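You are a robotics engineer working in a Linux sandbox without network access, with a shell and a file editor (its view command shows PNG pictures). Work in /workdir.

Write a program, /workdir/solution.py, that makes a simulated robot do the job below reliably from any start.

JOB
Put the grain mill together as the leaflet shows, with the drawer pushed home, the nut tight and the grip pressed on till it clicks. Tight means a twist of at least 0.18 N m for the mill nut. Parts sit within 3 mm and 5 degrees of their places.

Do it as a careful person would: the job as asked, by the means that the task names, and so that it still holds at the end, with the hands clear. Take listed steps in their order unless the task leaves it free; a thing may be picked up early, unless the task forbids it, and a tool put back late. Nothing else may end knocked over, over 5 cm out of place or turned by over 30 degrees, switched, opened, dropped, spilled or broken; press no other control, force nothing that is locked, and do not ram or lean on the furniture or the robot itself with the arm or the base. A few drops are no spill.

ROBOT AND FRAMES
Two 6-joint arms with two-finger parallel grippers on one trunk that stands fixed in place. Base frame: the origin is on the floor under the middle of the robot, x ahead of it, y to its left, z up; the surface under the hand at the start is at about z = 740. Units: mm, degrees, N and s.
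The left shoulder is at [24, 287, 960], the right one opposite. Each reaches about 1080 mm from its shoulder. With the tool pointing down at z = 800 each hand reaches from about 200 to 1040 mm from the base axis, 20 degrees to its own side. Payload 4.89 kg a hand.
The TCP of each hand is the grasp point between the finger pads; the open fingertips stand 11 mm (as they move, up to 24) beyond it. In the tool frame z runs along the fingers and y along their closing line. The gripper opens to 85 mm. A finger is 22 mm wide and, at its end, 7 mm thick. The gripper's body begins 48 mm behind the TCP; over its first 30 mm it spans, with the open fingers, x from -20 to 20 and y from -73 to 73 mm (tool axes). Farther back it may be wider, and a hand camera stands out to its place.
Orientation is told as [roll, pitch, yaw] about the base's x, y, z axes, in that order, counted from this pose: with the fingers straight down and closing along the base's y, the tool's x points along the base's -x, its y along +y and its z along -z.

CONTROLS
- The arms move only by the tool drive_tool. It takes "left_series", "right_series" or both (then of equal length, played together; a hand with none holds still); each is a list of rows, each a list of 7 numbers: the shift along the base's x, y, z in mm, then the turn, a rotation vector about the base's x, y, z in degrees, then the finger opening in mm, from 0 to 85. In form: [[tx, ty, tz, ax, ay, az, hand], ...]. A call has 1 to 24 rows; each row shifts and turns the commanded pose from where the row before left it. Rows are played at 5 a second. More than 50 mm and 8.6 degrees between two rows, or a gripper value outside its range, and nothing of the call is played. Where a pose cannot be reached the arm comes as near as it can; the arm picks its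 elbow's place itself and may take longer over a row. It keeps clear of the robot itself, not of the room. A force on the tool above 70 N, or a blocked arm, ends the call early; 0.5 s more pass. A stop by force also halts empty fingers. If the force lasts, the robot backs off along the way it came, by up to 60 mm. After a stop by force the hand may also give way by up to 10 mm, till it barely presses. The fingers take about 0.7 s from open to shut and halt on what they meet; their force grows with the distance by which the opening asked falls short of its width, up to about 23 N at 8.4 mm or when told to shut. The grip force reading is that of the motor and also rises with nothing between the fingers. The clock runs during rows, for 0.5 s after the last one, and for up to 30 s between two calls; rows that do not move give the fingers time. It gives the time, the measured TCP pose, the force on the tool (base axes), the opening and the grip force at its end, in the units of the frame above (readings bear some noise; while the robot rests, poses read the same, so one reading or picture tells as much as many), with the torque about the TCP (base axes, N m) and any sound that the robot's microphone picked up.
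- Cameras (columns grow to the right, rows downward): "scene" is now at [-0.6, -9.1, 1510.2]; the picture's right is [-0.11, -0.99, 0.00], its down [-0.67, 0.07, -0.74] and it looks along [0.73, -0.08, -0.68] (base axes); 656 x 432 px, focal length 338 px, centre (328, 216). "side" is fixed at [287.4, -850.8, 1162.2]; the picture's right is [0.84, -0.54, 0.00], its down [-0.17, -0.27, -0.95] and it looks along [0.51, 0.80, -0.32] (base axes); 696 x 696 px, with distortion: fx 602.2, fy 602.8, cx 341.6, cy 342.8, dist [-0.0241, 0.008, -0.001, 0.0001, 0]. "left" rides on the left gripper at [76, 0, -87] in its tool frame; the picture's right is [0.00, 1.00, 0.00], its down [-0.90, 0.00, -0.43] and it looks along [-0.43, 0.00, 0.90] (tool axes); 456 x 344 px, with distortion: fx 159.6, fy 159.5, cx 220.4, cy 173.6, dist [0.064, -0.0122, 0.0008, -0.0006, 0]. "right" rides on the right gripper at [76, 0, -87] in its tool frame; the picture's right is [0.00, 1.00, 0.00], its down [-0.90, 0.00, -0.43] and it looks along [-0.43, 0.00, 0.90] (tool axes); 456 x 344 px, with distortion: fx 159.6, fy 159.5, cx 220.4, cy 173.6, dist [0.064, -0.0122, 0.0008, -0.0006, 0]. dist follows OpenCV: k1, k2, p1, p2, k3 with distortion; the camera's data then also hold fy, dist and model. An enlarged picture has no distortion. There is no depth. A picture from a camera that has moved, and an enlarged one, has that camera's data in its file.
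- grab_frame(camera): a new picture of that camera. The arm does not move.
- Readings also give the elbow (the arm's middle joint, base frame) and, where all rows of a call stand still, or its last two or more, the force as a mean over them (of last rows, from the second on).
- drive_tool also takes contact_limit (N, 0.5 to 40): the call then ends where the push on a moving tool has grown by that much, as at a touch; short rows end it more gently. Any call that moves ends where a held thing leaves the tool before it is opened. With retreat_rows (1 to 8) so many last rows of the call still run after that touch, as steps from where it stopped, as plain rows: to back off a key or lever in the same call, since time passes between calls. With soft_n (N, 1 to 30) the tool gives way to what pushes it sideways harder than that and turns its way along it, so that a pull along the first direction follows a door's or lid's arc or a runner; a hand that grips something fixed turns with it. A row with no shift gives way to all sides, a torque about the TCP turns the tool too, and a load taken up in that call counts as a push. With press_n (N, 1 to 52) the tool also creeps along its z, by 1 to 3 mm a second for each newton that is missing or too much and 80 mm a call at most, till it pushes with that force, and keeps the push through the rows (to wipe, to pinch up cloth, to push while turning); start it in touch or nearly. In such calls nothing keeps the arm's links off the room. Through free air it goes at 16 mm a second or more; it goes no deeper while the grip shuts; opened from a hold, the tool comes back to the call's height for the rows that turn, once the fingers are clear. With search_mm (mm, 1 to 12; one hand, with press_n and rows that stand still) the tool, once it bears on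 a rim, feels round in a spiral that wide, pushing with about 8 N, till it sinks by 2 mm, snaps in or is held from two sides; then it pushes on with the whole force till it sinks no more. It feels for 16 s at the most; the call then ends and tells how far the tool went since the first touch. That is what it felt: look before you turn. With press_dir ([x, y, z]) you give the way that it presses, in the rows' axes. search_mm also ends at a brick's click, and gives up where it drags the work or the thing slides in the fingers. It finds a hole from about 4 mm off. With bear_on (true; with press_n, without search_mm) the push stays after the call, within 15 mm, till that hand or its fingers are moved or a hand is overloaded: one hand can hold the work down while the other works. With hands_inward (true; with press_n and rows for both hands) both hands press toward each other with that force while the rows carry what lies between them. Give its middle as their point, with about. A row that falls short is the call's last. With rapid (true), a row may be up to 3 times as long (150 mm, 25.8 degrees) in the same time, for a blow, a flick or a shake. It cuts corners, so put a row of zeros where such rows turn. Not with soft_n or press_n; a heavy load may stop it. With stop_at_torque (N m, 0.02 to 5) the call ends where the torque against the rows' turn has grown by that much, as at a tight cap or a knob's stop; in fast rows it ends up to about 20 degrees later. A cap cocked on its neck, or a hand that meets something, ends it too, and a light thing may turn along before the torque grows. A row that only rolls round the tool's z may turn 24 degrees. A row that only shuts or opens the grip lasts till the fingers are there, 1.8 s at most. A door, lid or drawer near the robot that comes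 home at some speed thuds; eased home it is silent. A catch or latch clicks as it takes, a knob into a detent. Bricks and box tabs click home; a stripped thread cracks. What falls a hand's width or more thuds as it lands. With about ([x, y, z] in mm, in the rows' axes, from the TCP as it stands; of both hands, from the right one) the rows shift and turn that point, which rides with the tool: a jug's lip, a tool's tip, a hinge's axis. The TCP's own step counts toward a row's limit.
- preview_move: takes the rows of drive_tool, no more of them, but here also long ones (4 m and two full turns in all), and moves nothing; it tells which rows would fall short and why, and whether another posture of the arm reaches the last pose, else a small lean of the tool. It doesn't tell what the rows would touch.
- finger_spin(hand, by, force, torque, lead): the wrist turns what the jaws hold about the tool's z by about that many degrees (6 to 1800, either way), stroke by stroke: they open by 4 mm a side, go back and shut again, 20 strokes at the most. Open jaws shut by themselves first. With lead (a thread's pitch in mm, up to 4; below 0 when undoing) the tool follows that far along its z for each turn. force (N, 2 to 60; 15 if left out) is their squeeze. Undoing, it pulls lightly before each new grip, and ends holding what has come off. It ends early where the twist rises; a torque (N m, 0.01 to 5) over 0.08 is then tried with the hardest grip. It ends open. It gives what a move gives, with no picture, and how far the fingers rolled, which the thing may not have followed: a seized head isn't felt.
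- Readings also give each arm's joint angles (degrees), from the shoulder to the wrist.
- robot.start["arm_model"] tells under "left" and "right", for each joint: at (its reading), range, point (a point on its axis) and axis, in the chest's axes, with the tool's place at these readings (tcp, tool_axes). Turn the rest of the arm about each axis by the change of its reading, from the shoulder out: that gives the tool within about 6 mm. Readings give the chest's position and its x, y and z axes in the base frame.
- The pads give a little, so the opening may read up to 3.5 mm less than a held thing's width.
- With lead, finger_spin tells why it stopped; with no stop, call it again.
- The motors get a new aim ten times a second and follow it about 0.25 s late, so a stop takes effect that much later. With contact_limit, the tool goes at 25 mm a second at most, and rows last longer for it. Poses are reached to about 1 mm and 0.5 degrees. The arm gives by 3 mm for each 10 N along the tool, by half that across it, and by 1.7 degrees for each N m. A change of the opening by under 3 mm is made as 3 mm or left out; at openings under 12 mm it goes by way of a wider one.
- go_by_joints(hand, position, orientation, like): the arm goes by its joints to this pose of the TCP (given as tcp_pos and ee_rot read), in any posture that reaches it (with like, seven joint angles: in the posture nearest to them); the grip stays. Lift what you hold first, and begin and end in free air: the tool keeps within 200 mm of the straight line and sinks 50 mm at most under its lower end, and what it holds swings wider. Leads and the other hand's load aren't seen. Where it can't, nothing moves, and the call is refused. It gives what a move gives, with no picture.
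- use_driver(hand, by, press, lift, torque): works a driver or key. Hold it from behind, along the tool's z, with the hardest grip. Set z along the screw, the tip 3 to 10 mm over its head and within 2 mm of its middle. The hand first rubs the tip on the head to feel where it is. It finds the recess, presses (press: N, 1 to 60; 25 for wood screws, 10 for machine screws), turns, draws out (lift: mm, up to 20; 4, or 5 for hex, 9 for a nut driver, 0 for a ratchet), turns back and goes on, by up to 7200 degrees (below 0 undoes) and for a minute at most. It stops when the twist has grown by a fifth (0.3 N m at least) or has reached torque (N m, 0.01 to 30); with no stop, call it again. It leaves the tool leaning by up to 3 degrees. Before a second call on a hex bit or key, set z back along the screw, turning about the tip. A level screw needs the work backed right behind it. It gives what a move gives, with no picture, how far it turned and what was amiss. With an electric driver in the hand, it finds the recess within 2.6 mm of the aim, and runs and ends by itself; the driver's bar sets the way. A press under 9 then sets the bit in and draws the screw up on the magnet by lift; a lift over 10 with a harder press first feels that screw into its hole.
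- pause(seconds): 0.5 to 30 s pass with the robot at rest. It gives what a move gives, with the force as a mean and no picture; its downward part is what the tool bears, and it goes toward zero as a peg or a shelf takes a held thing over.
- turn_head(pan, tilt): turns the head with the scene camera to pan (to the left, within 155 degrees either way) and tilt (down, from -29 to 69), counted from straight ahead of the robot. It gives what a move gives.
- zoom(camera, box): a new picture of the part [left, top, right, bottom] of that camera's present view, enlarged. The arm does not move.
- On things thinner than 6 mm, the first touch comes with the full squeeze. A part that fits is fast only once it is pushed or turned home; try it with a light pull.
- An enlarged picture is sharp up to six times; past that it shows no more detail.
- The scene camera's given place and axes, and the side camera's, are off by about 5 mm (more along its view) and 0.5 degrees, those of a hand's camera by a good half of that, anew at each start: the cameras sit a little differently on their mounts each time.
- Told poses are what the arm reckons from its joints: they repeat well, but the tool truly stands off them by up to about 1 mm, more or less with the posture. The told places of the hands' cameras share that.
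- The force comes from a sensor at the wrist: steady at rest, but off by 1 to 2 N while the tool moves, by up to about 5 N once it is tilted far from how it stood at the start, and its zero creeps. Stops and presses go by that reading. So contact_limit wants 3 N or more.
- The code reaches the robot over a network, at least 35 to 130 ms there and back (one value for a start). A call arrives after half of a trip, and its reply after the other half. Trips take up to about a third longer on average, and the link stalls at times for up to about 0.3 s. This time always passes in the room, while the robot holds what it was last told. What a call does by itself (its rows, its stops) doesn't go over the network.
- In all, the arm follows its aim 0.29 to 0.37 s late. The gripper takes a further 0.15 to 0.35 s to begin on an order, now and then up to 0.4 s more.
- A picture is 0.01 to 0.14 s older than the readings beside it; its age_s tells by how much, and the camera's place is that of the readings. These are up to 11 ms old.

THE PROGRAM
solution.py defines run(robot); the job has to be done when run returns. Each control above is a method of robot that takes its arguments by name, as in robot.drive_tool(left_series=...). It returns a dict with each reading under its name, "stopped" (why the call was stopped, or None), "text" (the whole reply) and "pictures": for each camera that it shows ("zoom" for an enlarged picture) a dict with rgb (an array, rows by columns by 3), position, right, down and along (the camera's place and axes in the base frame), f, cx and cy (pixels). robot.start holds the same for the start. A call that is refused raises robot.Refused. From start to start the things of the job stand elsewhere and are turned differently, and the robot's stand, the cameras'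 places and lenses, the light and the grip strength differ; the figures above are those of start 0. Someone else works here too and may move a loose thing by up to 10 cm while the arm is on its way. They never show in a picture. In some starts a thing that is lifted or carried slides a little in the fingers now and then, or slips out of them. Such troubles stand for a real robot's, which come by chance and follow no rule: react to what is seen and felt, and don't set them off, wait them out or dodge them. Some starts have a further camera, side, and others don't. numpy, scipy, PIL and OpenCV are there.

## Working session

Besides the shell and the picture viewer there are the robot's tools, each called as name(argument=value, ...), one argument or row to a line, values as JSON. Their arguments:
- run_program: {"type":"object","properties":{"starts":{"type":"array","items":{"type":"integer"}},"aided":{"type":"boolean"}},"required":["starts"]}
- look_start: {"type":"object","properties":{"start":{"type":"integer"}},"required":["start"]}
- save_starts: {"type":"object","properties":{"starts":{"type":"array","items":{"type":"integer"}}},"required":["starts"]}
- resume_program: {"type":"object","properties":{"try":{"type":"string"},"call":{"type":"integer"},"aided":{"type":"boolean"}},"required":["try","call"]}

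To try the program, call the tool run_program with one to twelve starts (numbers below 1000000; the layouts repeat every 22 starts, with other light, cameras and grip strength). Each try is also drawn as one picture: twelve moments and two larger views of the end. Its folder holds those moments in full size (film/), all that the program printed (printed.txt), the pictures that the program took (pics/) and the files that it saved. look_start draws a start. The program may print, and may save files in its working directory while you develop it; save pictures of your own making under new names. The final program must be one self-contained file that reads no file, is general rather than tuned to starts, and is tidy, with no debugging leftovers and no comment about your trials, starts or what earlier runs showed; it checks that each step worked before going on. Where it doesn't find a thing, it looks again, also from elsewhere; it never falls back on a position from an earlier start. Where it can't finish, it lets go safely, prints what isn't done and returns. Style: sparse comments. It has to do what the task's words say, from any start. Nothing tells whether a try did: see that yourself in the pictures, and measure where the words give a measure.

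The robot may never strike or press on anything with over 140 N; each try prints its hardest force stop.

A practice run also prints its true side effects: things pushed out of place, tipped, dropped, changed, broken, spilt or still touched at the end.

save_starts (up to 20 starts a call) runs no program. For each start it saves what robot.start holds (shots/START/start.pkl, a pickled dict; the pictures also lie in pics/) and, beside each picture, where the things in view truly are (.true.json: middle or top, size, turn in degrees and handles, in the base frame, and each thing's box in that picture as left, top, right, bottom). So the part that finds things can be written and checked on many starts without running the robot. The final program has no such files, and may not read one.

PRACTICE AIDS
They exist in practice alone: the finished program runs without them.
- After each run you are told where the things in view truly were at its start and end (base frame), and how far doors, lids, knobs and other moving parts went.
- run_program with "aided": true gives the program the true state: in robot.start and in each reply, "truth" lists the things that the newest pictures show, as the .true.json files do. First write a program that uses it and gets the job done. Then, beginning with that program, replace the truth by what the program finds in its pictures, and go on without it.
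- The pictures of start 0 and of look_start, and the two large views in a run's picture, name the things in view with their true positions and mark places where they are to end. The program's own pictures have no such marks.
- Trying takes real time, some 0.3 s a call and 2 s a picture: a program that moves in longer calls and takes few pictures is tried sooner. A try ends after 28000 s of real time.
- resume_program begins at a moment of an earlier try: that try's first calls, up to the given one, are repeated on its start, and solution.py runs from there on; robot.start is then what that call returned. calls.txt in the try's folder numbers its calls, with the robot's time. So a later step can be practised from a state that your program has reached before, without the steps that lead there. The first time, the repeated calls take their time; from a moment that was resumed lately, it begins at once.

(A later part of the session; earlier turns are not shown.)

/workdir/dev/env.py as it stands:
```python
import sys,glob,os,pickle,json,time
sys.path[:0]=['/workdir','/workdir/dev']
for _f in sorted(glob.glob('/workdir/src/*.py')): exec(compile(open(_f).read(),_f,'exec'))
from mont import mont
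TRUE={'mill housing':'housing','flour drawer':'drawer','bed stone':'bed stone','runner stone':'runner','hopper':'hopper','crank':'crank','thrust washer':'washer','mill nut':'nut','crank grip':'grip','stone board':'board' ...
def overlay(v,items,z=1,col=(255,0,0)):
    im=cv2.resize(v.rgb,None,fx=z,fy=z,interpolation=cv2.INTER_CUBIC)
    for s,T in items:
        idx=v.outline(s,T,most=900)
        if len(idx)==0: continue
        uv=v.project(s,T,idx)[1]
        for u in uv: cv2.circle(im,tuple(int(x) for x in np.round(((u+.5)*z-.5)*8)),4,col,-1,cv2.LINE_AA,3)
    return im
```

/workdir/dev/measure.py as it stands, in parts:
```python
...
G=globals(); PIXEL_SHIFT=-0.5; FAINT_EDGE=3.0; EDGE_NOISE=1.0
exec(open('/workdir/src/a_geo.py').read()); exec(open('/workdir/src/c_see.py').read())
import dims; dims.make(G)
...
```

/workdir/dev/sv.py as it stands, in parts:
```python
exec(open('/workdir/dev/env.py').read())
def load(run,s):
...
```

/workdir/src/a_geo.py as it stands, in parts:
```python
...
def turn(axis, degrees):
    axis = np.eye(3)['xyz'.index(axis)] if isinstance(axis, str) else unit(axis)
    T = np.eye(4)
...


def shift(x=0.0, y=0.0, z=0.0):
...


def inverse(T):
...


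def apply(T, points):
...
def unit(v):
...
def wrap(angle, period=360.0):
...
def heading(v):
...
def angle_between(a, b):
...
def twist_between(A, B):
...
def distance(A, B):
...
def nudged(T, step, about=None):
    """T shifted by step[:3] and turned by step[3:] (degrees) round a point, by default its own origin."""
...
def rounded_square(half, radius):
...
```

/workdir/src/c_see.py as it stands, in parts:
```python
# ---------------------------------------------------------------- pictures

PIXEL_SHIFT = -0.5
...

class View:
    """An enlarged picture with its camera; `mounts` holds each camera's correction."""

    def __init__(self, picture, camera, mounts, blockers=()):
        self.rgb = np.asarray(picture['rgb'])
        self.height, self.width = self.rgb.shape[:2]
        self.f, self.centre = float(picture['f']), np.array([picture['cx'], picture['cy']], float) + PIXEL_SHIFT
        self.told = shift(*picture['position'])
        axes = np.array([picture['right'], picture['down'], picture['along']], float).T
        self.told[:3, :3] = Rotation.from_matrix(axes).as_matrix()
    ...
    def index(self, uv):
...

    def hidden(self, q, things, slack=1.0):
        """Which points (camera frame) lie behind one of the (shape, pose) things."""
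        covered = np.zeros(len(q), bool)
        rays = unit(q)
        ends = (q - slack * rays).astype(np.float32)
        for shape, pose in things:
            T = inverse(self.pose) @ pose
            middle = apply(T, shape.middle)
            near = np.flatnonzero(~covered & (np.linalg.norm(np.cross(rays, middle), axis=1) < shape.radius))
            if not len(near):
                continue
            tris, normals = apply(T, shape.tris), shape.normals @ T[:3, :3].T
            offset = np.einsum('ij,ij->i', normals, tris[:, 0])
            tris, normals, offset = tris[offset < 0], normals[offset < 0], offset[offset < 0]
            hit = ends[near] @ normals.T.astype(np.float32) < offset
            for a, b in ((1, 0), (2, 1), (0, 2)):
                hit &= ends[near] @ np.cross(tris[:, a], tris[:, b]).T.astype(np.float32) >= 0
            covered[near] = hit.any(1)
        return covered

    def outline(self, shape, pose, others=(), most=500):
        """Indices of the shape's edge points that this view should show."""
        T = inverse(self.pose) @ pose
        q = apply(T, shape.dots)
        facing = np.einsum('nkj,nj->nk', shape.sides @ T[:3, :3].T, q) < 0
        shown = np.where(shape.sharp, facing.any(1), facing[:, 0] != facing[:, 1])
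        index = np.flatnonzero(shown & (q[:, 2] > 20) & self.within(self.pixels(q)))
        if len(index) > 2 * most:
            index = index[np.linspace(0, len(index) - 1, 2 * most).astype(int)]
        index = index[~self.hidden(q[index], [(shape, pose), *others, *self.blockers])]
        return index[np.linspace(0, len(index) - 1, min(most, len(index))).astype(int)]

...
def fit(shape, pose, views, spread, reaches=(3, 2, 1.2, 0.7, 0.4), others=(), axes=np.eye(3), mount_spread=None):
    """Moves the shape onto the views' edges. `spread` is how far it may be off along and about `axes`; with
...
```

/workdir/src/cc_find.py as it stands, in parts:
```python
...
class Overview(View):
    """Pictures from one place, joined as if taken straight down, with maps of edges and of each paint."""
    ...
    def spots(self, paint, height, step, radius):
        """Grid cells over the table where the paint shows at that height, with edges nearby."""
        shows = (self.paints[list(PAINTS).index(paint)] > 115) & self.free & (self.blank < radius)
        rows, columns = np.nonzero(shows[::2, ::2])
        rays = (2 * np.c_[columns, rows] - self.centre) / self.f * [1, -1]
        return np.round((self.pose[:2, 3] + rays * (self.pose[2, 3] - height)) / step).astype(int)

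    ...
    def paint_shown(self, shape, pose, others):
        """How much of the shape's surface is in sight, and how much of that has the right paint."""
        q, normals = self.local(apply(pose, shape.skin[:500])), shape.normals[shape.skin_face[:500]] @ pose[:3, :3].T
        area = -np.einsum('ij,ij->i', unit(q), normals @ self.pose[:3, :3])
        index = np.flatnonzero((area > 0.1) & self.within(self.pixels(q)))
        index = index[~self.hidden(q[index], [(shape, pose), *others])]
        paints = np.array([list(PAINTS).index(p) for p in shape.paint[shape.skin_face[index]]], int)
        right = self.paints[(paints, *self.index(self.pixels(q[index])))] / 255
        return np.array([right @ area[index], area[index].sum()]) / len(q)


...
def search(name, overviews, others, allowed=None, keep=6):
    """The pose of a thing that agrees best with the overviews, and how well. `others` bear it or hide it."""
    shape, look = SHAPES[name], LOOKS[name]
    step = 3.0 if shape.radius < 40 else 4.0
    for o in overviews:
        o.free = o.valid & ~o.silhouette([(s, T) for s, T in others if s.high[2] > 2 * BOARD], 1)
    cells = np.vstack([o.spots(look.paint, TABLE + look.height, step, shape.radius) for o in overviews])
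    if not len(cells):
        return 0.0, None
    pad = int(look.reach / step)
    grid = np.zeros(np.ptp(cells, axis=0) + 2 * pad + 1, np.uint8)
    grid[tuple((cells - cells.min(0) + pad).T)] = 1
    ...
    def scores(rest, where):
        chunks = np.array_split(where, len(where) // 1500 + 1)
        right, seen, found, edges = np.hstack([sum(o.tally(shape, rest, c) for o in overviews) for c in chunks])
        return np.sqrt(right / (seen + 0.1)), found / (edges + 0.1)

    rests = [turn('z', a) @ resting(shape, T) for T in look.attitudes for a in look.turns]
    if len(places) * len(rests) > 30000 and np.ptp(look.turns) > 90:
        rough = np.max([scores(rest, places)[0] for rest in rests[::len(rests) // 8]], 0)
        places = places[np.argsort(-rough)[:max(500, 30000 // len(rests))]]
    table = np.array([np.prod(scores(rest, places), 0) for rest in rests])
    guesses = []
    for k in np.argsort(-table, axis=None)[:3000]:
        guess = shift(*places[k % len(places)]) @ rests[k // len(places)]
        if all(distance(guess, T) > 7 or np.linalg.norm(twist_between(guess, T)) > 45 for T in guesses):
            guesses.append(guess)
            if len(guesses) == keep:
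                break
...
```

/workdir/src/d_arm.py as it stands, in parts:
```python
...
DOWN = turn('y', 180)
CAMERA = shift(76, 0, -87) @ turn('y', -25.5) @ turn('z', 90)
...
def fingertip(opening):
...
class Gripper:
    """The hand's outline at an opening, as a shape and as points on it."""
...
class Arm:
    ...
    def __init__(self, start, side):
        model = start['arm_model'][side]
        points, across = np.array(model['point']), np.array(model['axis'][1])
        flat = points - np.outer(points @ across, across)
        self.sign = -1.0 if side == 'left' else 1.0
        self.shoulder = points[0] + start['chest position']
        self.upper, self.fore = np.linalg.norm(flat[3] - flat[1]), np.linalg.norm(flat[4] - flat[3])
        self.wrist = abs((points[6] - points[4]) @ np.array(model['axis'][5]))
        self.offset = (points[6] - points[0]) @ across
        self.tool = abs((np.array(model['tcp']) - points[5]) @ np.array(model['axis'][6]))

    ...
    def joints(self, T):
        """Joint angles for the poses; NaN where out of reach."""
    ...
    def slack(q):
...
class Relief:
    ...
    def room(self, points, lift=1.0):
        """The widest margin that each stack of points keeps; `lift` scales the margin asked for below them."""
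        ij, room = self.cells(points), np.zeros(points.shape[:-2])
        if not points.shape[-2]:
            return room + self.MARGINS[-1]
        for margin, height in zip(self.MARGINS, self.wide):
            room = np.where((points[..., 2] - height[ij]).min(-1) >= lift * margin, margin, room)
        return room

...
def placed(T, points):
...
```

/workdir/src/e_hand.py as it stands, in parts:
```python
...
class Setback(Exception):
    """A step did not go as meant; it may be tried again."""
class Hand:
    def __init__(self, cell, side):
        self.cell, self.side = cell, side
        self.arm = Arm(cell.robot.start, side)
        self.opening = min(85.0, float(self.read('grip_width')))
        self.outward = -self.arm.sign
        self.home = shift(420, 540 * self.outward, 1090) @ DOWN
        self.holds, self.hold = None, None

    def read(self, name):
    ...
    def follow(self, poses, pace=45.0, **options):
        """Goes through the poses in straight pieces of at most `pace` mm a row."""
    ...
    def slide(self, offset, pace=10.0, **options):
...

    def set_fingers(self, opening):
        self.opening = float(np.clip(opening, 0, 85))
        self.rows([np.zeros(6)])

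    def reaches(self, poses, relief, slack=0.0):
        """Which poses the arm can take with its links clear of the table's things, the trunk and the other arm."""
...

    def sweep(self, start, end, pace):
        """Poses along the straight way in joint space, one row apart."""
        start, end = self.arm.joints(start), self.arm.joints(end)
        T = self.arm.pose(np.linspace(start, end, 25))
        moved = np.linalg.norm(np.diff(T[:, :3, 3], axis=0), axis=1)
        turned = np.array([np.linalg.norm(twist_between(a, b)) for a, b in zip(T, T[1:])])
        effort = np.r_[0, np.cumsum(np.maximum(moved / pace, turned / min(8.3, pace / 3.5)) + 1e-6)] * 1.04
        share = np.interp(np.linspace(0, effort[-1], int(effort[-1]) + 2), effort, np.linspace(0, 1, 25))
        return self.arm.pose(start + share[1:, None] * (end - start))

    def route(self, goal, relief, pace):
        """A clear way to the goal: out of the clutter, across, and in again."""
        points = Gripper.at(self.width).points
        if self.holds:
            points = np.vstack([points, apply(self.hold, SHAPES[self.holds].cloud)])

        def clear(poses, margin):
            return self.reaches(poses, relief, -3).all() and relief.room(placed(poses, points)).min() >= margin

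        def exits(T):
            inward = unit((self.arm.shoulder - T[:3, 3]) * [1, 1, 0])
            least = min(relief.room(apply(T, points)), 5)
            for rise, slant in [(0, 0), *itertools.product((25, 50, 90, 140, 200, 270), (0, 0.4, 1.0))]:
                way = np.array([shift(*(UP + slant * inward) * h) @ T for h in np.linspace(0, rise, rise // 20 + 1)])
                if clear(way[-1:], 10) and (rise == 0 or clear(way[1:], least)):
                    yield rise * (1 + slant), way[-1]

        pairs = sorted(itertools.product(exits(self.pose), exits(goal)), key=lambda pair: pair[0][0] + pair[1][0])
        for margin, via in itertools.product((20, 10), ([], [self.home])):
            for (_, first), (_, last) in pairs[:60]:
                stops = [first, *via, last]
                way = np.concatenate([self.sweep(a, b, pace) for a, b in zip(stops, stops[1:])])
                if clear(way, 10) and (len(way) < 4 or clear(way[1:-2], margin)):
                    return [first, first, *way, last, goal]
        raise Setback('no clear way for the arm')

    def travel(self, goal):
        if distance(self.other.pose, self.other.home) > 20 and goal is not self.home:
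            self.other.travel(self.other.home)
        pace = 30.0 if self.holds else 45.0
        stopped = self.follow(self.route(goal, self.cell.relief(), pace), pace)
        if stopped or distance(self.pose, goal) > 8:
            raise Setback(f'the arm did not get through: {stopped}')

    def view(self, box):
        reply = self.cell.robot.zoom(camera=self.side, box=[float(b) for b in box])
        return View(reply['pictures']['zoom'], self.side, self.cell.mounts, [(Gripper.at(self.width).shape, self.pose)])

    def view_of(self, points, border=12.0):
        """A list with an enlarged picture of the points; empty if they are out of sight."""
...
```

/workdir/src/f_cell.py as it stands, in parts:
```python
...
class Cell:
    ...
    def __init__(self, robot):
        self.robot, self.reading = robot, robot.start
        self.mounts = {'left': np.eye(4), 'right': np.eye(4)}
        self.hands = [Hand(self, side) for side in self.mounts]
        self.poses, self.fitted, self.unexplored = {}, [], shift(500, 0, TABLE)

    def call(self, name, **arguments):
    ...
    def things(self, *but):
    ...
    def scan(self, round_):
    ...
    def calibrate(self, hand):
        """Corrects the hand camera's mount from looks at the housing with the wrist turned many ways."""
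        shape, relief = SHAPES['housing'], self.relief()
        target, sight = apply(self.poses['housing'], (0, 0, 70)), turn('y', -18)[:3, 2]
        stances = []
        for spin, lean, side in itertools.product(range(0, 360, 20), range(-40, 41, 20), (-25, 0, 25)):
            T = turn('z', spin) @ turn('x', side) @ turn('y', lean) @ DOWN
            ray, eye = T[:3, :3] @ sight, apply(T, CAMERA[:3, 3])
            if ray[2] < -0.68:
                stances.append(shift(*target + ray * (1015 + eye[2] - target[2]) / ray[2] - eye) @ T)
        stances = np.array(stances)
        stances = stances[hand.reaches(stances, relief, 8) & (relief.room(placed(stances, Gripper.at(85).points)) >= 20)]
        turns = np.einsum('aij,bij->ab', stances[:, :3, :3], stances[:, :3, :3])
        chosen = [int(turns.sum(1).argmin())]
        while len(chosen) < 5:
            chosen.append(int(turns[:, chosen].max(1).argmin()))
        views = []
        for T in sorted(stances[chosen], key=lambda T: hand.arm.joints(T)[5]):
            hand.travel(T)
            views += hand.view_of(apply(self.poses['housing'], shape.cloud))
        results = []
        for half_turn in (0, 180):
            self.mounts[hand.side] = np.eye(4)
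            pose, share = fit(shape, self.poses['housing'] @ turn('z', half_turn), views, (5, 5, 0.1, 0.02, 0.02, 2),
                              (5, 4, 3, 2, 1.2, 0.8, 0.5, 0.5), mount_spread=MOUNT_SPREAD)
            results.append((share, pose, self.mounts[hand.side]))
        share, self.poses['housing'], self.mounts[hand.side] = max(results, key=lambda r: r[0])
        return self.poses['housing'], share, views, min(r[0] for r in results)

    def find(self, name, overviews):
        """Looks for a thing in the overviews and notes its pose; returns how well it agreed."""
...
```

```bash
cd /workdir; python3 - <<'E'
p='src/cc_find.py'; s=open(p).read()
s=s.replace("step = 3.0 if shape.radius < 40 else 4.0","step = 3.0 if shape.radius < 40 else 6.0 if name == 'board' else 4.0").replace("[:max(500, 30000 // len(rests))]","[:900]")
open(p,'w').write(s)

p='src/e_hand.py'; s=open(p).read()
s=s.replace('''    def set_fingers(self, opening):''','''    def settle(self, goal):
        """Reaches a nearby pose closely; the joints ignore very small steps, so it comes in by a larger one."""
        aside = self.arm.pose(self.arm.joints(goal) + [0.25, -0.35, -0.2, 0.25, 0.25, 0.25])
        for _ in range(3):
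            stopped = self.follow([aside, aside, goal], 25)
            if stopped:
                raise Setback(stopped)
            if distance(self.pose, goal) < 0.3:
                return

    def feel(self, offset, limit, pace=1.0):
        """Slides until something resists; returns whether it did."""
        stopped = self.slide(offset, pace, contact_limit=limit)
        log('feel', np.round(offset, 1), stopped, self.pose[:3, 3].round(1), self.read('force'), self.width)  # DEV
        self.check_hold()
        return bool(stopped)

    def check_hold(self):
        if self.holds and self.width < 0.5 * self.held_width:
            name, self.holds = self.holds, None
            raise Setback(f'the {name} slipped out of the fingers')

    def set_fingers(self, opening):''')
s=s.replace("self.holds, self.hold = None, None","self.holds, self.hold, self.held_width = None, None, 0.0")
s=s.replace('''        if stopped or distance(self.pose, goal) > 8:
''','''        self.check_hold()
        if stopped or distance(self.pose, goal) > 8:
''')
s=s.replace('''    def sweep(self, start''','''    def strain(self, poses, relief, openings):
        """How awkward each pose is, with the fingers at these openings; infinite where it can't be taken."""
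        cost = np.where(self.reaches(poses, relief, 1), np.maximum(14 - self.arm.slack(self.arm.joints(poses)), 0) / 7, np.inf)
        able = np.flatnonzero(np.isfinite(cost))
        room = np.full(len(able), 20.0)
        for gripper in map(Gripper.at, openings):
            room = np.minimum(room, relief.room(placed(poses[able], gripper.points[gripper.is_finger]), 0))
            room = np.minimum(room, relief.room(placed(poses[able], gripper.points[~gripper.is_finger]), 0.5))
        cost[able] += np.interp(room, [0, 2, 5, 10, 20], [1e9, 3, 1.2, 0.4, 0])
        return np.where(cost < 1e8, cost, np.inf)

    def sweep(self, start''')
s=s.replace('''        return View(reply['pictures']['zoom'], self.side, self.cell.mounts, [(Gripper.at(self.width).shape, self.pose)])
''','''        return View(reply['pictures']['zoom'], self.side, self.cell.mounts, self.blockers(self.pose))

    def blockers(self, pose):
        load = [(SHAPES[self.holds], pose @ self.hold)] if self.holds else []
        return [(Gripper.at(self.width).shape, pose)] + load

    def sight(self, pose, points, things):
        """The share of the points that the camera would see from a pose."""
        eye = pose @ CAMERA
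        q = apply(inverse(eye), points)
        inside = (np.abs(q[:, :2]) < q[:, 2:] * [1.1, 0.85]).all(1)
        return float(np.mean(inside & ~hidden(eye, q, things + self.blockers(pose))))
''')
open(p,'w').write(s)

p='src/c_see.py'; s=open(p).read()
i=s.index("    def hidden("); j=s.index("    def outline(")
body=s[i:j]; s=s[:i]+s[j:]
body='\n'.join(l[4:] for l in body.split('\n')).replace("def hidden(self, q","def hidden(eye, q").replace("self.pose","eye").replace("(camera frame)","(in the eye's frame)")
s=s.replace("class View:",body+"\nclass View:").replace("self.hidden(q[index]","hidden(self.pose, q[index]")
s=s.replace("[(shape, pose), *others, *self.blockers])]","[(shape, pose), *others, *(b for b in self.blockers if b[0] is not shape)])]")
open(p,'w').write(s)
p='src/cc_find.py'; s=open(p).read()
s=s.replace("self.hidden(q[index]","hidden(self.pose, q[index]")
open(p,'w').write(s)
p='src/d_arm.py'; s=open(p).read()
s=s.replace(">= lift * margin, margin, room)",">= max(lift * margin, 0.7), margin, room)")
open(p,'w').write(s)
E
cat > src/ee_grasp.py <<'E'
# ---------------------------------------------------------------- grasps

Grasp = namedtuple('Grasp', 'frame settled width opening cost')


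def pinches(sites, width, gap, leans, depths, sides=(0,), cost=0.0, best_lean=0):
    """Grasps that close along each site's y: leaning about that line, tipped across it, and with the fingertips
    some depth beyond the site. A tipped grasp settles into the square one when the fingers close."""
    for site, lean, side, depth in itertools.product(sites, leans, sides, depths):
        tool = turn('y', lean) @ DOWN @ shift(z=depth - fingertip(width))
        yield Grasp(site @ turn('x', side) @ tool, site @ tool, width, min(85, width + gap),
                    cost + abs(abs(lean) - best_lean) / 15 + abs(side) / 3 + (max(depths) - depth) / 6)


def around(site, step=20):
    return [turn('z', a) @ site for a in range(0, 360, step)]


def both_ways(site):
    return [site, site @ turn('z', 180)]


GRASPS = {
    'housing': [*pinches(around(shift(z=112), 10), 7.8, 34, (-42, 42), (12,), best_lean=42)],
    'drawer': [*pinches(both_ways(shift(0, -3.8, 46)), 7.6, 18, (0, -12, 12, -24, 24, -36, 36), (7.3,), (0, -6, 6, -12, 12))],
    'bed stone': [*pinches(around(shift(z=16), 15), 58, 20, (-40, 43), (8,), best_lean=43)],
    'runner': [*pinches(around(shift(z=58)), 23.6, 24, (0, -12, 12, -24, 24, -36, 36), (18,))],
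    'hopper': [*pinches([T for site in both_ways(shift(0, 51, 87)) for T in around(site)], 4.5, 20, (0, -10, 10, -20, 20), (7,))],
    'crank': [*pinches([T for a in (0, -12, 12) for T in both_ways(shift(z=4) @ turn('z', a))], 33.2, 18,
                       (0, -10, 10, -20, 20, -30, 30), (1, 3, 6, 9), (0, -5, 5, -10, 10, -15, 15))],
    'washer': [*pinches(around(shift(z=1.9)), 25.6, 16, (0, -10, 10, -20, 20), (-1, 0.9, 3, 5))],
    'nut': [*pinches(around(shift(z=10.6)), 28.8, 18, (0, -12, 12, -24, 24), (3, 5))],
    'grip': [*pinches(both_ways(shift(z=29)), 30, 18, [a for b in range(30, 100, 8) for a in (b, -b)], (6, 9), best_lean=50)]}
E
cat > src/g_work.py <<'E'
# ---------------------------------------------------------------- taking and placing

ROUND = ('bed stone', 'hopper', 'washer', 'nut', 'grip')
SEATS = {'drawer': shift(0, -49.3, 13.5), 'bed stone': shift(z=83), 'runner': shift(z=103), 'hopper': shift(z=80.6),
         'crank': shift(z=178.5), 'washer': shift(z=186.3), 'nut': shift(z=190.1), 'grip': shift(CRANK_THROW, 0, 186.3)}
PERIOD = {'drawer': 360, 'bed stone': 180, 'runner': 60, 'hopper': 20, 'crank': 360, 'washer': 20, 'nut': 20, 'grip': 20}
DRAWER_AJAR = 24.0
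SEEN = 0.45

Way = namedtuple('Way', 'ends back')


class Worker(Cell):
    """Plans, takes and carries."""

    def move_mill(self, pose):
        change = pose @ inverse(self.poses['housing'])
        for name in ['housing', *self.fitted]:
            self.poses[name] = change @ self.poses[name]

    def way_in(self, name):
        """The poses in which a part may be let go on the mill, and the offset from which it comes in."""
        mill = self.poses['housing']
        if name == 'drawer':
            return Way(np.array([mill @ SEATS[name] @ shift(y=-DRAWER_AJAR)]), mill[:3, 1] * (DRAWER_AJAR - 105))
        ends = np.array([mill @ SEATS[name] @ turn('z', a) for a in range(0, 360, PERIOD[name])])
        return Way(ends, UP * (SHAFT_TOP + 25 - SEATS[name][2, 3]))

    def place_costs(self, hand, hold, width, way, relief):
        ends = way.ends @ inverse(hold)
        cost = hand.strain(ends, relief, [width, width + 8])
        able = np.isfinite(cost)
        cost[able] += hand.strain(shift(*way.back) @ ends[able], relief, [width])
        return cost

    def pick_costs(self, hand, grasps, pose, relief):
        at = pose @ np.array([g.frame for g in grasps])
        cost = np.array([g.cost for g in grasps]) + np.where(at[:, 2, 2] < -0.6, 0, np.inf)
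        for poses, shut in ((at, True), (at @ shift(z=-20), False), (at @ shift(z=-45), False), (shift(z=25) @ at, False)):
            able = np.flatnonzero(np.isfinite(cost))
            openings = [grasps[0].opening] + [grasps[0].width] * shut
            cost[able] += hand.strain(poses[able], relief, openings) * (1 if shut else 0.2)
        return cost

    def plan(self, name, way, pose=None, grasps=None):
        """The cheapest cost, hand and grasp that take the part from its pose to the end of the way."""
        pose, relief = self.poses[name] if pose is None else pose, self.relief(name)
        grasps, best = grasps or GRASPS[name], (np.inf, None, None)
        for hand in self.hands:
            picks = self.pick_costs(hand, grasps, pose, relief) + 0.3 * (distance(hand.pose, hand.home) < 20)
            for k in np.argsort(picks)[:60]:
                if picks[k] >= best[0]:
                    break
                cost = picks[k] + self.place_costs(hand, inverse(grasps[k].settled), grasps[k].width, way, relief).min()
                if cost < best[0]:
                    best = cost, hand, grasps[k]
        log('plan', name, round(best[0], 1), best[1] and best[1].side, best[2] and (pose @ best[2].frame)[:3, 2].round(2))  # DEV
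        return best

    def stances_near(self, hand, pose, points, things, offsets):
        """Of the offsets from a pose, those that are clear, with how well each shows the points."""
        relief, result = self.relief(), []
        poses = np.array([shift(*offset) @ pose for offset in offsets])
        body = placed(poses, hand.body())
        for T in poses[hand.reaches(poses, relief, 1) & (relief.room(body) >= 10)]:
            result.append((hand.sight(T, points, things), T))
        return result

    def refit(self, name, views, doubt):
        """Fits a loose part to close views, from several starts if its pose is in doubt."""
        shape, pose, others = SHAPES[name], self.poses[name], self.things(name)
        spread = (4, 4, 3, 4, 4, 0.01 if name in ROUND else 5)
        starts = [pose] + [pose @ turn('z', a) for a in (20, 40) if name == 'runner']
        if doubt:
            sight = unit(pose[:3, 3] - views[-1].pose[:3, 3])
            starts += [shift(*sight * d) @ pose for d in (-9, 9)] + [shift(*d) @ pose for d in ring(5, 4)]
        fits = [fit(shape, T, views, spread, (3, 2, 1.2, 0.7, 0.5), others, pose[:3, :3]) for T in starts]
        return max(fits, key=lambda r: r[1])

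    def study(self, hand, name, at):
        """Looks at a part from aside and then from before the grasp pose; returns whether it is still there."""
        shape, pose = SHAPES[name], self.poses[name]
        points, before = apply(pose, shape.cloud), at @ shift(z=-45)
        top = points[np.argsort(-points[:, 2])[:len(points) // 2]][::max(1, len(points) // 60)]
        offsets = [offset + UP * rise for offset in ring(75, 8) for rise in (25, 70)] + [-at[:3, 2] * 60]
        stances = self.stances_near(hand, before, top, self.things(name), offsets)
        views = []
        for T in [max(stances, key=lambda r: r[0] - distance(r[1], hand.pose) / 2000)[1]] * bool(stances) + [before]:
            hand.travel(T)
            views += hand.view_of(points)
        found, share = self.refit(name, views, False)
        if share < 0.65:
            found, share = self.refit(name, views, True)
        last = fit(shape, found, views[-1:], [0.01] * 6, (0.8,), self.things(name))[1]
        log('study', name, round(share, 2), round(last, 2), 'moved', (found[:3, 3] - pose[:3, 3]).round(1), 'tilt', round(angle_between(found[:3, 2], UP), 1), err(name, found))  # DEV
        snap('study_' + name, views, [(shape, found)])  # DEV
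        if min(share, last) < SEEN:
            return False
        self.poses[name] = self.levelled(name, found)
        return True

    def levelled(self, name, pose):
        """A pose that is upright within the fit's error is made exactly so; a lying round part gets a level y."""
        tilt = angle_between(pose[:3, 2], UP)
        if tilt < 2:
            return nudged(pose, np.r_[0, 0, 0, np.degrees(np.cross(pose[:3, 2], UP))], apply(pose, SHAPES[name].middle))
        if name in ROUND and 40 < tilt < 140:
            return shift(*pose[:3, 3]) @ turn('z', heading(pose[:3, 2])) @ turn('y', tilt)
        return pose

    def close_on(self, hand, name, grasp):
        at = self.poses[name] @ grasp.frame
        hand.settle(at @ shift(z=-32))
        if hand.feel(at[:3, 2] * 26, 5, 4) or hand.feel(at[:3, 3] - hand.pose[:3, 3], 4, 1.5):
            if distance(hand.pose, at) > 2.5:
                hand.slide(at[:3, 2] * -45)
                raise Setback(f'the fingers met something on the way to the {name}')
            hand.slide(UP * 1.2)
        hand.set_fingers(0)
        log('closed', name, hand.width, hand.read('grip_force'), hand.read('force'), (hand.pose[:3, 3] - at[:3, 3]).round(1))  # DEV
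        if not -4.5 < hand.width - grasp.width < 3:
            hand.set_fingers(grasp.opening)
            hand.slide(at[:3, 2] * -45)
            raise Setback(f'the fingers did not close on the {name}')
        return inverse(hand.pose) @ at

    def take(self, hand, name, grasp):
        """Takes a part up, if a close look finds it where the grasp still suits."""
        hand.set_fingers(grasp.opening)
        if not self.study(hand, name, self.poses[name] @ grasp.frame):
            raise Setback(f'the {name} is not where it was')
        if np.isinf(self.pick_costs(hand, [grasp], self.poses[name], self.relief(name))[0]):
            return False
        miss = self.close_on(hand, name, grasp)
        hand.holds, hand.held_width = name, hand.width
        hand.hold = shift(miss[0, 3], 0, miss[2, 3]) @ inverse(grasp.settled)
        del self.poses[name]
        hand.slide(UP * 25, 5)
        log('lifted', hand.width, hand.read('force'), hand.read('moment'))  # DEV
        hand.check_hold()
        return True

    def check_load(self, hand):
        """Measures how the part sits in the fingers."""
        shape, expected = SHAPES[hand.holds], hand.pose @ hand.hold
        views = hand.view_of(apply(expected, shape.cloud), 8)
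        pose, share = fit(shape, expected, views, (1.5, 0.7, 1.5, 2, 4, 2), (2, 1.2, 0.7, 0.4), self.things(), hand.pose[:3, :3])
        if hand.holds in ROUND:
            pose = pose @ turn('z', -twist_between(np.eye(4), inverse(expected) @ pose)[2])
        change = inverse(hand.pose) @ pose
        log('load', hand.holds, round(share, 2), (apply(change, shape.middle) - apply(hand.hold, shape.middle)).round(2), twist_between(hand.hold, change).round(1))  # DEV
        snap('load_' + hand.holds, views, [(shape, pose)])  # DEV
        hand.hold = change

    def measure_mill(self, hand, pose, focus):
        """Looks at the mill from two places near a pose, with the tool turned as it will be there."""
        shape, mill = SHAPES['housing'], self.poses['housing']
        offsets = [o + UP * 12 for radius in (40, 75) for o in ring(radius, 8)]
        stances = self.stances_near(hand, pose, focus, self.things(), offsets)
        if not stances:
            raise Setback('there is no room to look at the mill')
        pair = max(itertools.product(stances, stances),
                   key=lambda p: p[0][0] + p[1][0] + min(distance(p[0][1], p[1][1]), 90) / 150 - distance(p[0][1], hand.pose) / 3000
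                   - distance(p[1][1], pose) / 500)
        wide, close = [], []
        for _, T in pair:
            hand.travel(T)
            wide += hand.view_of(apply(mill, shape.cloud))
            close += hand.view_of(focus)
        found, share = fit(shape, mill, wide, (5, 5, 0.5, 0.03, 0.03, 3), (4, 3, 2, 1.2, 0.7), self.things('housing'))
        log('mill', round(share, 2), [round(p[0], 2) for p in pair], (found[:3, 3] - mill[:3, 3]).round(1), round(twist_between(mill, found)[2], 1), err('housing', found))  # DEV
        snap('mill', wide + close, [(shape, found)])  # DEV
        if share < SEEN:
            raise Setback('the housing is not where it was')
        self.move_mill(found)
        return close

    def let_go(self, hand, gap=14):
        name, hand.holds = hand.holds, None
        self.poses[name] = hand.pose @ hand.hold
        hand.set_fingers(hand.held_width + gap)
        hand.slide(hand.pose[:3, 2] * -40)


def ring(radius, count):
    return np.array([(x, y, 0) for x, y in arc(0, 0, radius, 0, 360 - 360 / count, count)])
E
python3 - <<'E'
p='/workdir/src/e_hand.py'; s=open(p).read()
s=s.replace('''        points = Gripper.at(self.width).points
        if self.holds:
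            points = np.vstack([points, apply(self.hold, SHAPES[self.holds].cloud)])

''','''        points = self.body()

''').replace('''    def route(self''','''    def body(self):
        """Points on the hand and on what it holds, in the tool's frame."""
        points = Gripper.at(self.width).points
        return np.vstack([points, apply(self.hold, SHAPES[self.holds].cloud)]) if self.holds else points

    def route(self''')
open(p,'w').write(s)
p='/workdir/src/f_cell.py'; s=open(p).read()
s=s.replace("        return self.poses['housing'], share, views, min(r[0] for r in results)\n","        log('calibrate', hand.side, round(share, 2), self.mounts[hand.side][:3, 3].round(1), err('housing', self.poses['housing']))  # DEV\n")
s+='''
    def explore(self):
        shots = self.scan(0)
        self.find('housing', [Overview(views) for views in shots])
        self.unexplored = shift(self.poses['housing'][0, 3] - 120, 0, TABLE)
        for hand in self.hands[::-1]:
            self.calibrate(hand)
        overviews = [Overview(views) for views in shots]
        for name in ('board:1', 'board:2', 'leaflet', 'hopper', 'drawer', 'runner', 'bed stone', 'rests', 'crank', 'nut', 'grip', 'washer'):
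            score = self.find(name, overviews)
            log('find', name, round(score, 2), err(name, self.poses.get(name)))  # DEV
        self.unexplored = None
'''
open(p,'w').write(s)
E
cat > src/h_job.py <<'E'
# ---------------------------------------------------------------- the job

class Assembler(Worker):
    def draw_near(self):
        """Slides the housing by its shaft to where both hands can work on it from above."""
        mill, relief = self.poses['housing'], self.relief('housing')
        boards = [T[0, 3] for name, T in self.poses.items() if name.startswith('board')]
        wanted = np.clip(min(boards, default=mill[0, 3]) - 200, 620, 690) - mill[0, 3]
        if wanted > -40:
            return
        rim = apply(mill, [(x, y, 4) for x, y in rounded_square(84.7, 18)])
        rim = np.concatenate([np.linspace(a, b, 12) for a, b in zip(rim, np.roll(rim, 1, 0))])
        moves = [np.array([wanted * share, side, 0]) for share in (1, 0.8, 0.6, 0.4) for side in range(-60, 61, 10)]
        rooms = [relief.room(np.vstack(rim + np.linspace(0.15, 1, 12)[:, None, None] * move), 0) for move in moves]
        move, room = max(zip(moves, rooms), key=lambda r: (r[1] >= 5, -r[0][0], r[1], -abs(mill[1, 3] + r[0][1]) - 2 * abs(r[0][1])))
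        log('move', move, room)  # DEV
        grasps = [g._replace(cost=g.cost + 12 * (1 - abs(unit(move) @ (mill @ g.frame)[:3, 1]))) for g in GRASPS['housing']]
        _, hand, grasp = self.plan('housing', Way(np.array([shift(*move) @ mill]), -move / 2), grasps=grasps)
        hand.set_fingers(grasp.opening)
        hand.travel(mill @ grasp.frame @ shift(z=-70))
        self.close_on(hand, 'housing', grasp)
        start = hand.pose
        for k in range(8):  # DEV
            hand.feel(move / 8, 30, 5)  # DEV
            log(err('housing', shift(*hand.pose[:3, 3] - start[:3, 3]) @ mill), TRUTH['mill housing']['tilt'], hand.read('moment'))  # DEV
        self.move_mill(shift(*hand.pose[:3, 3] - start[:3, 3]) @ mill)
        hand.set_fingers(grasp.opening)
        hand.slide(hand.pose[:3, 2] * -70, 20)
        self.measure_mill(hand, shift(z=60) @ hand.pose, apply(self.poses['housing'], [(0, 0, z) for z in range(100, 200, 10)]))
E
cat > dev/harness.py <<'E'
exec(open('/workdir/dev/env.py').read())
TRUTH={}; STATE={'n':0,'cell':None}
np.set_printoptions(suppress=True,precision=2,linewidth=200)
def log(*a):
    c=STATE['cell']; t=c.reading['time_s'] if c else 0
    with open('log.txt','a') as f: print(f'{t:6.1f}',*a,file=f)
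def dump_view(v):
    return dict(pic=dict(rgb=v.rgb,f=v.f,cx=v.centre[0]-PIXEL_SHIFT,cy=v.centre[1]-PIXEL_SHIFT,position=v.told[:3,3],right=v.told[:3,0],down=v.told[:3,1],along=v.told[:3,2]),hand=v.camera,pose=v.blockers[0][1],w=[k for k,g in Gripper.made.items() if g.shape is v.blockers[0][0]][0],
      load=[([k for k,s in SHAPES.items() if s is b[0]][0],b[1]) for b in v.blockers[1:]],mount=v.mounts[v.camera])
def snap(tag,views,items):
    STATE['n']+=1; f=f"snap_{STATE['n']:03d}_{tag.replace(' ','_')}"; c=STATE['cell']
    if not views: return
    cv2.imwrite(f+'.jpg',np.hstack([cv2.resize(overlay(v,items),(456,344)) for v in views])[...,::-1],[cv2.IMWRITE_JPEG_QUALITY,92])
    pickle.dump(dict(views=[dump_view(v) for v in views],poses=dict(c.poses),fit=[T for _,T in items],truth=dict(TRUTH)),open(f+'.pkl','wb'))
def err(name,T):
    n=name.split(':')[0]; tr=[t for k,t in TRUTH.items() if TRUE.get(k)==n]
    if T is None or not tr: return ''
    P=apply(T,SHAPES[n].tris.reshape(-1,3)); m=apply(T,SHAPES[n].middle); t=min(tr,key=lambda t:np.linalg.norm(t['centre']-m))
    return f"ERR{(m-t['centre']).round(1)} yaw{wrap(heading(T[:3,0])-t['yaw']):.1f} t{t['tilt']}"
class Spy:
    def __init__(s,robot): s.r=robot; s.start=robot.start; s.Refused=robot.Refused; s.n=0; s.see(robot.start)
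    def see(s,r):
        for t in r.get('truth',[]): TRUTH[t['name']]=t
    def __getattr__(s,name):
        def f(**k):
            s.n+=1; r=getattr(s.r,name)(**k); s.see(r)
            if name not in('zoom','grab_frame'):
                with open('replies.txt','a') as o: print(s.n,name,{a:b for a,b in k.items() if 'series' not in a},r['text'].replace('\n','; ')[:1500],file=o)
            return r
        return f
def save_state(c,tag):
    c.call('pause',seconds=0.5)
    pickle.dump(dict(poses=c.poses,fitted=c.fitted,mounts=c.mounts,unexplored=c.unexplored,truth=TRUTH,n=c.robot.n,start={k:c.robot.start[k] for k in('arm_model','chest position','pictures')},
      hands=[(h.opening,h.holds,h.hold,h.held_width) for h in c.hands],extra={k:v for k,v in c.__dict__.items() if k not in('robot','reading','hands','mounts','poses','fitted','unexplored')}),open(f'state_{tag}.pkl','wb'))
    print('STATE',tag,c.robot.n,end='; ')
def make(robot,state=None):
    spy=Spy(robot)
    if state:
        S=pickle.load(open(state,'rb')); spy.start={**robot.start,**S['start']}; spy.n=S['n']
    c=Assembler(spy); c.reading=robot.start; STATE['cell']=c
    if state:
        c.poses,c.fitted,c.unexplored=S['poses'],S['fitted'],S['unexplored']; c.mounts.update(S['mounts']); TRUTH.update(S['truth']); c.__dict__.update(S['extra'])
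        for h,v in zip(c.hands,S['hands']): h.opening,h.holds,h.hold,h.held_width=v
    return c
E
cat > solution.py <<'E'
exec(open('/workdir/dev/harness.py').read())
def run(robot):
    c=make(robot); c.explore(); save_state(c,'explored'); c.draw_near(); save_state(c,'near')
E
```

```text
(no output)
```

run_program(
  starts=[0],
  aided=true,
)

```text
start 0: the program ran to its end; ended at 159 s after 72 calls; force stops 0; side effects: none; picture: runs/009_start0/film.png
truly, at the start (base frame, mm): mill housing middle [833.0, -61.0, 841.0], turned -92.0 degrees; bed stone middle [682.0, 168.0, 758.0], turned 96.0 degrees; runner stone middle [703.0, 250.0, 790.0], turned -82.0 degrees; hopper middle [836.0, 285.0, 795.0], turned 40.0 degrees; crank middle [890.0, -283.0, 771.0], turned -90.0 degrees; thrust washer middle [805.0, -380.0, 758.0], turned -90.0 degrees; flour drawer middle [727.0, -252.0, 774.0], turned 91.0 degrees; crank grip middle [962.0, -406.0, 753.0], turned -11.0 degrees; mill nut middle [665.0, -374.0, 749.0], turned 105.0 degrees; stone board middle [786.0, 201.0, 744.0], turned -82.0 degrees
truly, at the end (base frame, mm): mill housing middle [628.0, -61.0, 841.0], turned -104.0 degrees; bed stone middle [682.0, 168.0, 758.0], turned 96.0 degrees; runner stone middle [703.0, 250.0, 790.0], turned -82.0 degrees; hopper middle [836.0, 285.0, 795.0], turned 40.0 degrees; crank middle [890.0, -283.0, 771.0], turned -90.0 degrees; thrust washer middle [805.0, -380.0, 758.0], turned -90.0 degrees; flour drawer middle [727.0, -252.0, 774.0], turned 91.0 degrees; crank grip middle [962.0, -406.0, 753.0], turned -11.0 degrees; mill nut middle [665.0, -374.0, 749.0], turned 105.0 degrees; stone board middle [786.0, 201.0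, 744.0], turned -82.0 degrees
truly, parts that move: light switch rocker turns from -7 (shut) to 7 (open) degrees: -7 at the start, -7 to -7 on the way, -7 at the end
STATE explored 46; STATE near 72;
```

```bash
cd /workdir; cat $(ls -d runs/* | tail -1)/log.txt
```

```text
  52.7 calibrate right 0.77 [-0.5 -1.8 -0.6] ERR[-1.5  0.6  0.7] yaw0.5 t0
  83.3 calibrate left 0.76 [-1.5  0.2 -0.3] ERR[ 0.2 -0.7  0.3] yaw0.4 t0
  83.3 find board:1 0.58 ERR[-1.4  0.9 -4.2] yaw-180.0 t0
  83.3 find board:2 0.53 ERR[-0.9  0.4  0.3] yaw-179.7 t0
  83.3 find leaflet 0.67 ERR[-0.1 -1.1 -0.9] yaw-0.5 t0
  83.3 find hopper 0.57 ERR[ 0.4 -1.3  0.9] yaw-39.1 t0
  83.3 find drawer 0.7 ERR[-1.   0.2  0.5] yaw-0.1 t0
  83.3 find runner 0.57 ERR[ 0.  -1.1  0.3] yaw113.0 t0
  83.3 find bed stone 0.56 ERR[ 0.6 -0.5  0.8] yaw-101.9 t0
  83.3 find rests 0.4 
  83.3 find crank 0.59 ERR[-0.8 -0.   0.1] yaw-0.1 t0
  83.3 find nut 0.66 ERR[ 0.4 -1.  -2.9] yaw-105.1 t10
  83.3 find grip 0.74 ERR[-0.4  0.1  0.3] yaw-87.9 t78
  83.3 find washer 0.76 ERR[-0.7  0.5 -0.4] yaw90.1 t0
 111.9 move [-213.11    0.      0.  ] 20.0
 111.9 plan housing 0.0 left [-0.02 -0.67 -0.74]
 129.0 feel [ -0.5 -17.4 -19.3] None [833.3 -49.8 864.8] [1.7 0.6 0.4] 42.5
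 130.6 feel [ 0.2 -3.8 -4. ] None [832.8 -53.8 860.8] [1.6 0.9 0.1] 42.5
 132.2 closed housing 8.1 22.9 [0.7 1.1 0. ] [-0.9 -0.1 -0. ]
 134.2 feel [-26.6   0.    0. ] None [811.7 -52.7 860.9] [17.7 -1.7  0.3] 8.1
 134.2 ERR[ 0.3 -0.7  0.4] yaw0.4 t0 0 [-0.04  0.01 -0.02]
 136.2 feel [-26.6   0.    0. ] None [785.2 -51.9 861. ] [17.4  0.2 -0.5] 8.1
 136.2 ERR[-0.2 -0.9  0.5] yaw0.4 t0 0 [-0.07 -0.05  0.  ]
 138.3 feel [-26.6   0.    0. ] None [759.5 -50.8 860.7] [18.4  2.3  0.1] 8.1
 138.3 ERR[ 0.1 -0.8  0.2] yaw0.4 t0 0 [ 0.01  0.06 -0.09]
 140.3 feel [-26.6   0.    0. ] None [733.3 -51.  860.7] [17.1  1.8  0. ] 8.1
 140.3 ERR[-0.1 -1.   0.2] yaw1.4 t0 0 [ 0.01 -0.01 -0.03]
 142.3 feel [-26.6   0.    0. ] None [706.  -52.3 860.9] [14.7  2.8  0.1] 8.1
 142.3 ERR[ 0.6 -1.3  0.4] yaw3.4 t0 0 [ 0.01 -0.13 -0.01]
 144.3 feel [-26.6   0.    0. ] None [680.3 -52.  861.2] [17.5  1.  -0.4] 8.1
 144.3 ERR[-0.1 -1.   0.7] yaw4.4 t0 0 [ 0.03 -0.04  0.02]
 146.3 feel [-26.6   0.    0. ] None [654.1 -53.1 861.2] [18.8 -3.9 -0.2] 8.1
 146.3 ERR[ 0.7 -0.1  0.7] yaw9.4 t0 0 [ 0.06  0.01 -0.07]
 148.4 feel [-26.6   0.    0. ] None [627.  -52.8 861. ] [17.6  0.5  0.5] 8.1
 148.4 ERR[-0.4  0.2  0.5] yaw12.4 t0 0 [ 0.11 -0.03 -0.06]
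 157.0 mill 0.79 [0.0, 0.0] [ 0.6  0.4 -0.4] -12.4 ERR[0.1 0.8 0.1] yaw0.0 t0
```

```bash
cd /workdir; python3 -c "
import cv2; im=cv2.imread('runs/009_start0/film.png'); print(im.shape); h=im.shape[0]; cv2.imwrite('pics/m.png',im[int(h*0.52):])"; tail -4 runs/009_start0/replies.txt | cut -c1-700
```

```text
(1000, 1280, 3)
65 drive_tool {} time_s: 152.1; left_tcp_pos: [622.5, -6.7, 912.2]; left_ee_rot: [-0.1, -41.8, -91.5]; left_force: [1.2, 0.6, -0.4]; left_moment: [-0.07, 0.07, -0.11]; left_grip_width: 41.5; left_grip_force: 0.0; left_joint angles: [12.7, 30.1, 0.0, 100.0, 139.9, 49.1, -75.1]; left_elbow: [266.1, 366.0, 1327.9]; right_tcp_pos: [420.6, -539.7, 1089.2]; right_ee_rot: [0.0, 0.1, 0.2]; right_force: [0.1, -0.3, 0.1]; right_moment: [0.05, -0.01, 0.01]; right_grip_width: 85.2; right_grip_force: 0.0; right_joint angles: [-39.0, -18.5, 0.0, 113.1, 94.5, 90.0, -39.2]; right_elbow: [-40.2, -330.1, 1362.9]; left joints allow a turn about the tool's z of: [100.0, -250.0]; chest position: [0.0, -0.2, 959.
66 drive_tool {} time_s: 154.4; left_tcp_pos: [697.9, -6.7, 984.5]; left_ee_rot: [-0.1, -41.8, -91.5]; left_force: [0.9, 0.4, -0.5]; left_mean force: [1.41, 0.4, -0.09]; left_moment: [-0.07, 0.05, -0.08]; left_grip_width: 41.5; left_grip_force: 0.1; left_joint angles: [11.3, 32.6, 0.0, 82.7, 123.9, 48.9, -77.0]; left_elbow: [283.1, 368.0, 1318.2]; right_tcp_pos: [420.6, -539.7, 1089.2]; right_ee_rot: [0.0, 0.1, 0.2]; right_force: [0.5, -0.1, 0.4]; right_mean force: [0.07, -0.34, 0.2]; right_moment: [0.03, 0.04, 0.01]; right_grip_width: 85.2; right_grip_force: 0.0; right_joint angles: [-39.0, -18.5, 0.0, 113.1, 94.6, 90.0, -39.2]; right_elbow: [-40.2, -330.1, 1362.9]; left joints allow a turn
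69 drive_tool {} time_s: 157.0; left_tcp_pos: [593.6, 21.6, 984.0]; left_ee_rot: [-0.3, -42.0, -91.6]; left_force: [1.6, 0.9, 0.7]; left_mean force: [0.95, 0.93, 0.24]; left_moment: [0.02, 0.1, -0.15]; left_grip_width: 41.5; left_grip_force: 0.0; left_joint angles: [10.5, 19.7, 0.0, 102.6, 129.9, 48.6, -78.3]; left_elbow: [199.1, 387.0, 1360.0]; right_tcp_pos: [420.6, -539.6, 1089.2]; right_ee_rot: [0.0, 0.1, 0.2]; right_force: [0.0, -0.5, 0.2]; right_mean force: [-0.06, -0.4, 0.25]; right_moment: [0.08, -0.03, 0.0]; right_grip_width: 85.2; right_grip_force: 0.1; right_joint angles: [-39.0, -18.5, 0.0, 113.1, 94.6, 90.1, -39.2]; right_elbow: [-40.2, -330.1, 1362.9]; left joints allow a turn 
72 pause {'seconds': 0.5} time_s: 158.4; left_tcp_pos: [593.7, 21.5, 983.9]; left_ee_rot: [-0.3, -41.9, -91.6]; left_force: [1.7, 0.8, 0.6]; left_mean force: [1.65, 0.65, 0.72]; left_moment: [0.03, 0.11, -0.14]; left_grip_width: 41.5; left_grip_force: 0.0; left_joint angles: [10.5, 19.7, 0.0, 102.6, 129.8, 48.6, -78.3]; left_elbow: [200.0, 386.9, 1359.9]; right_tcp_pos: [420.6, -539.6, 1089.2]; right_ee_rot: [0.0, 0.1, 0.2]; right_force: [-0.4, -0.4, 0.4]; right_mean force: [-0.07, -0.46, 0.32]; right_moment: [0.07, -0.1, 0.01]; right_grip_width: 85.2; right_grip_force: 0.1; right_joint angles: [-39.0, -18.5, 0.0, 113.1, 94.6, 90.0, -39.2]; right_elbow: [-40.2, -330.1, 1362.9]; chest positio
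```

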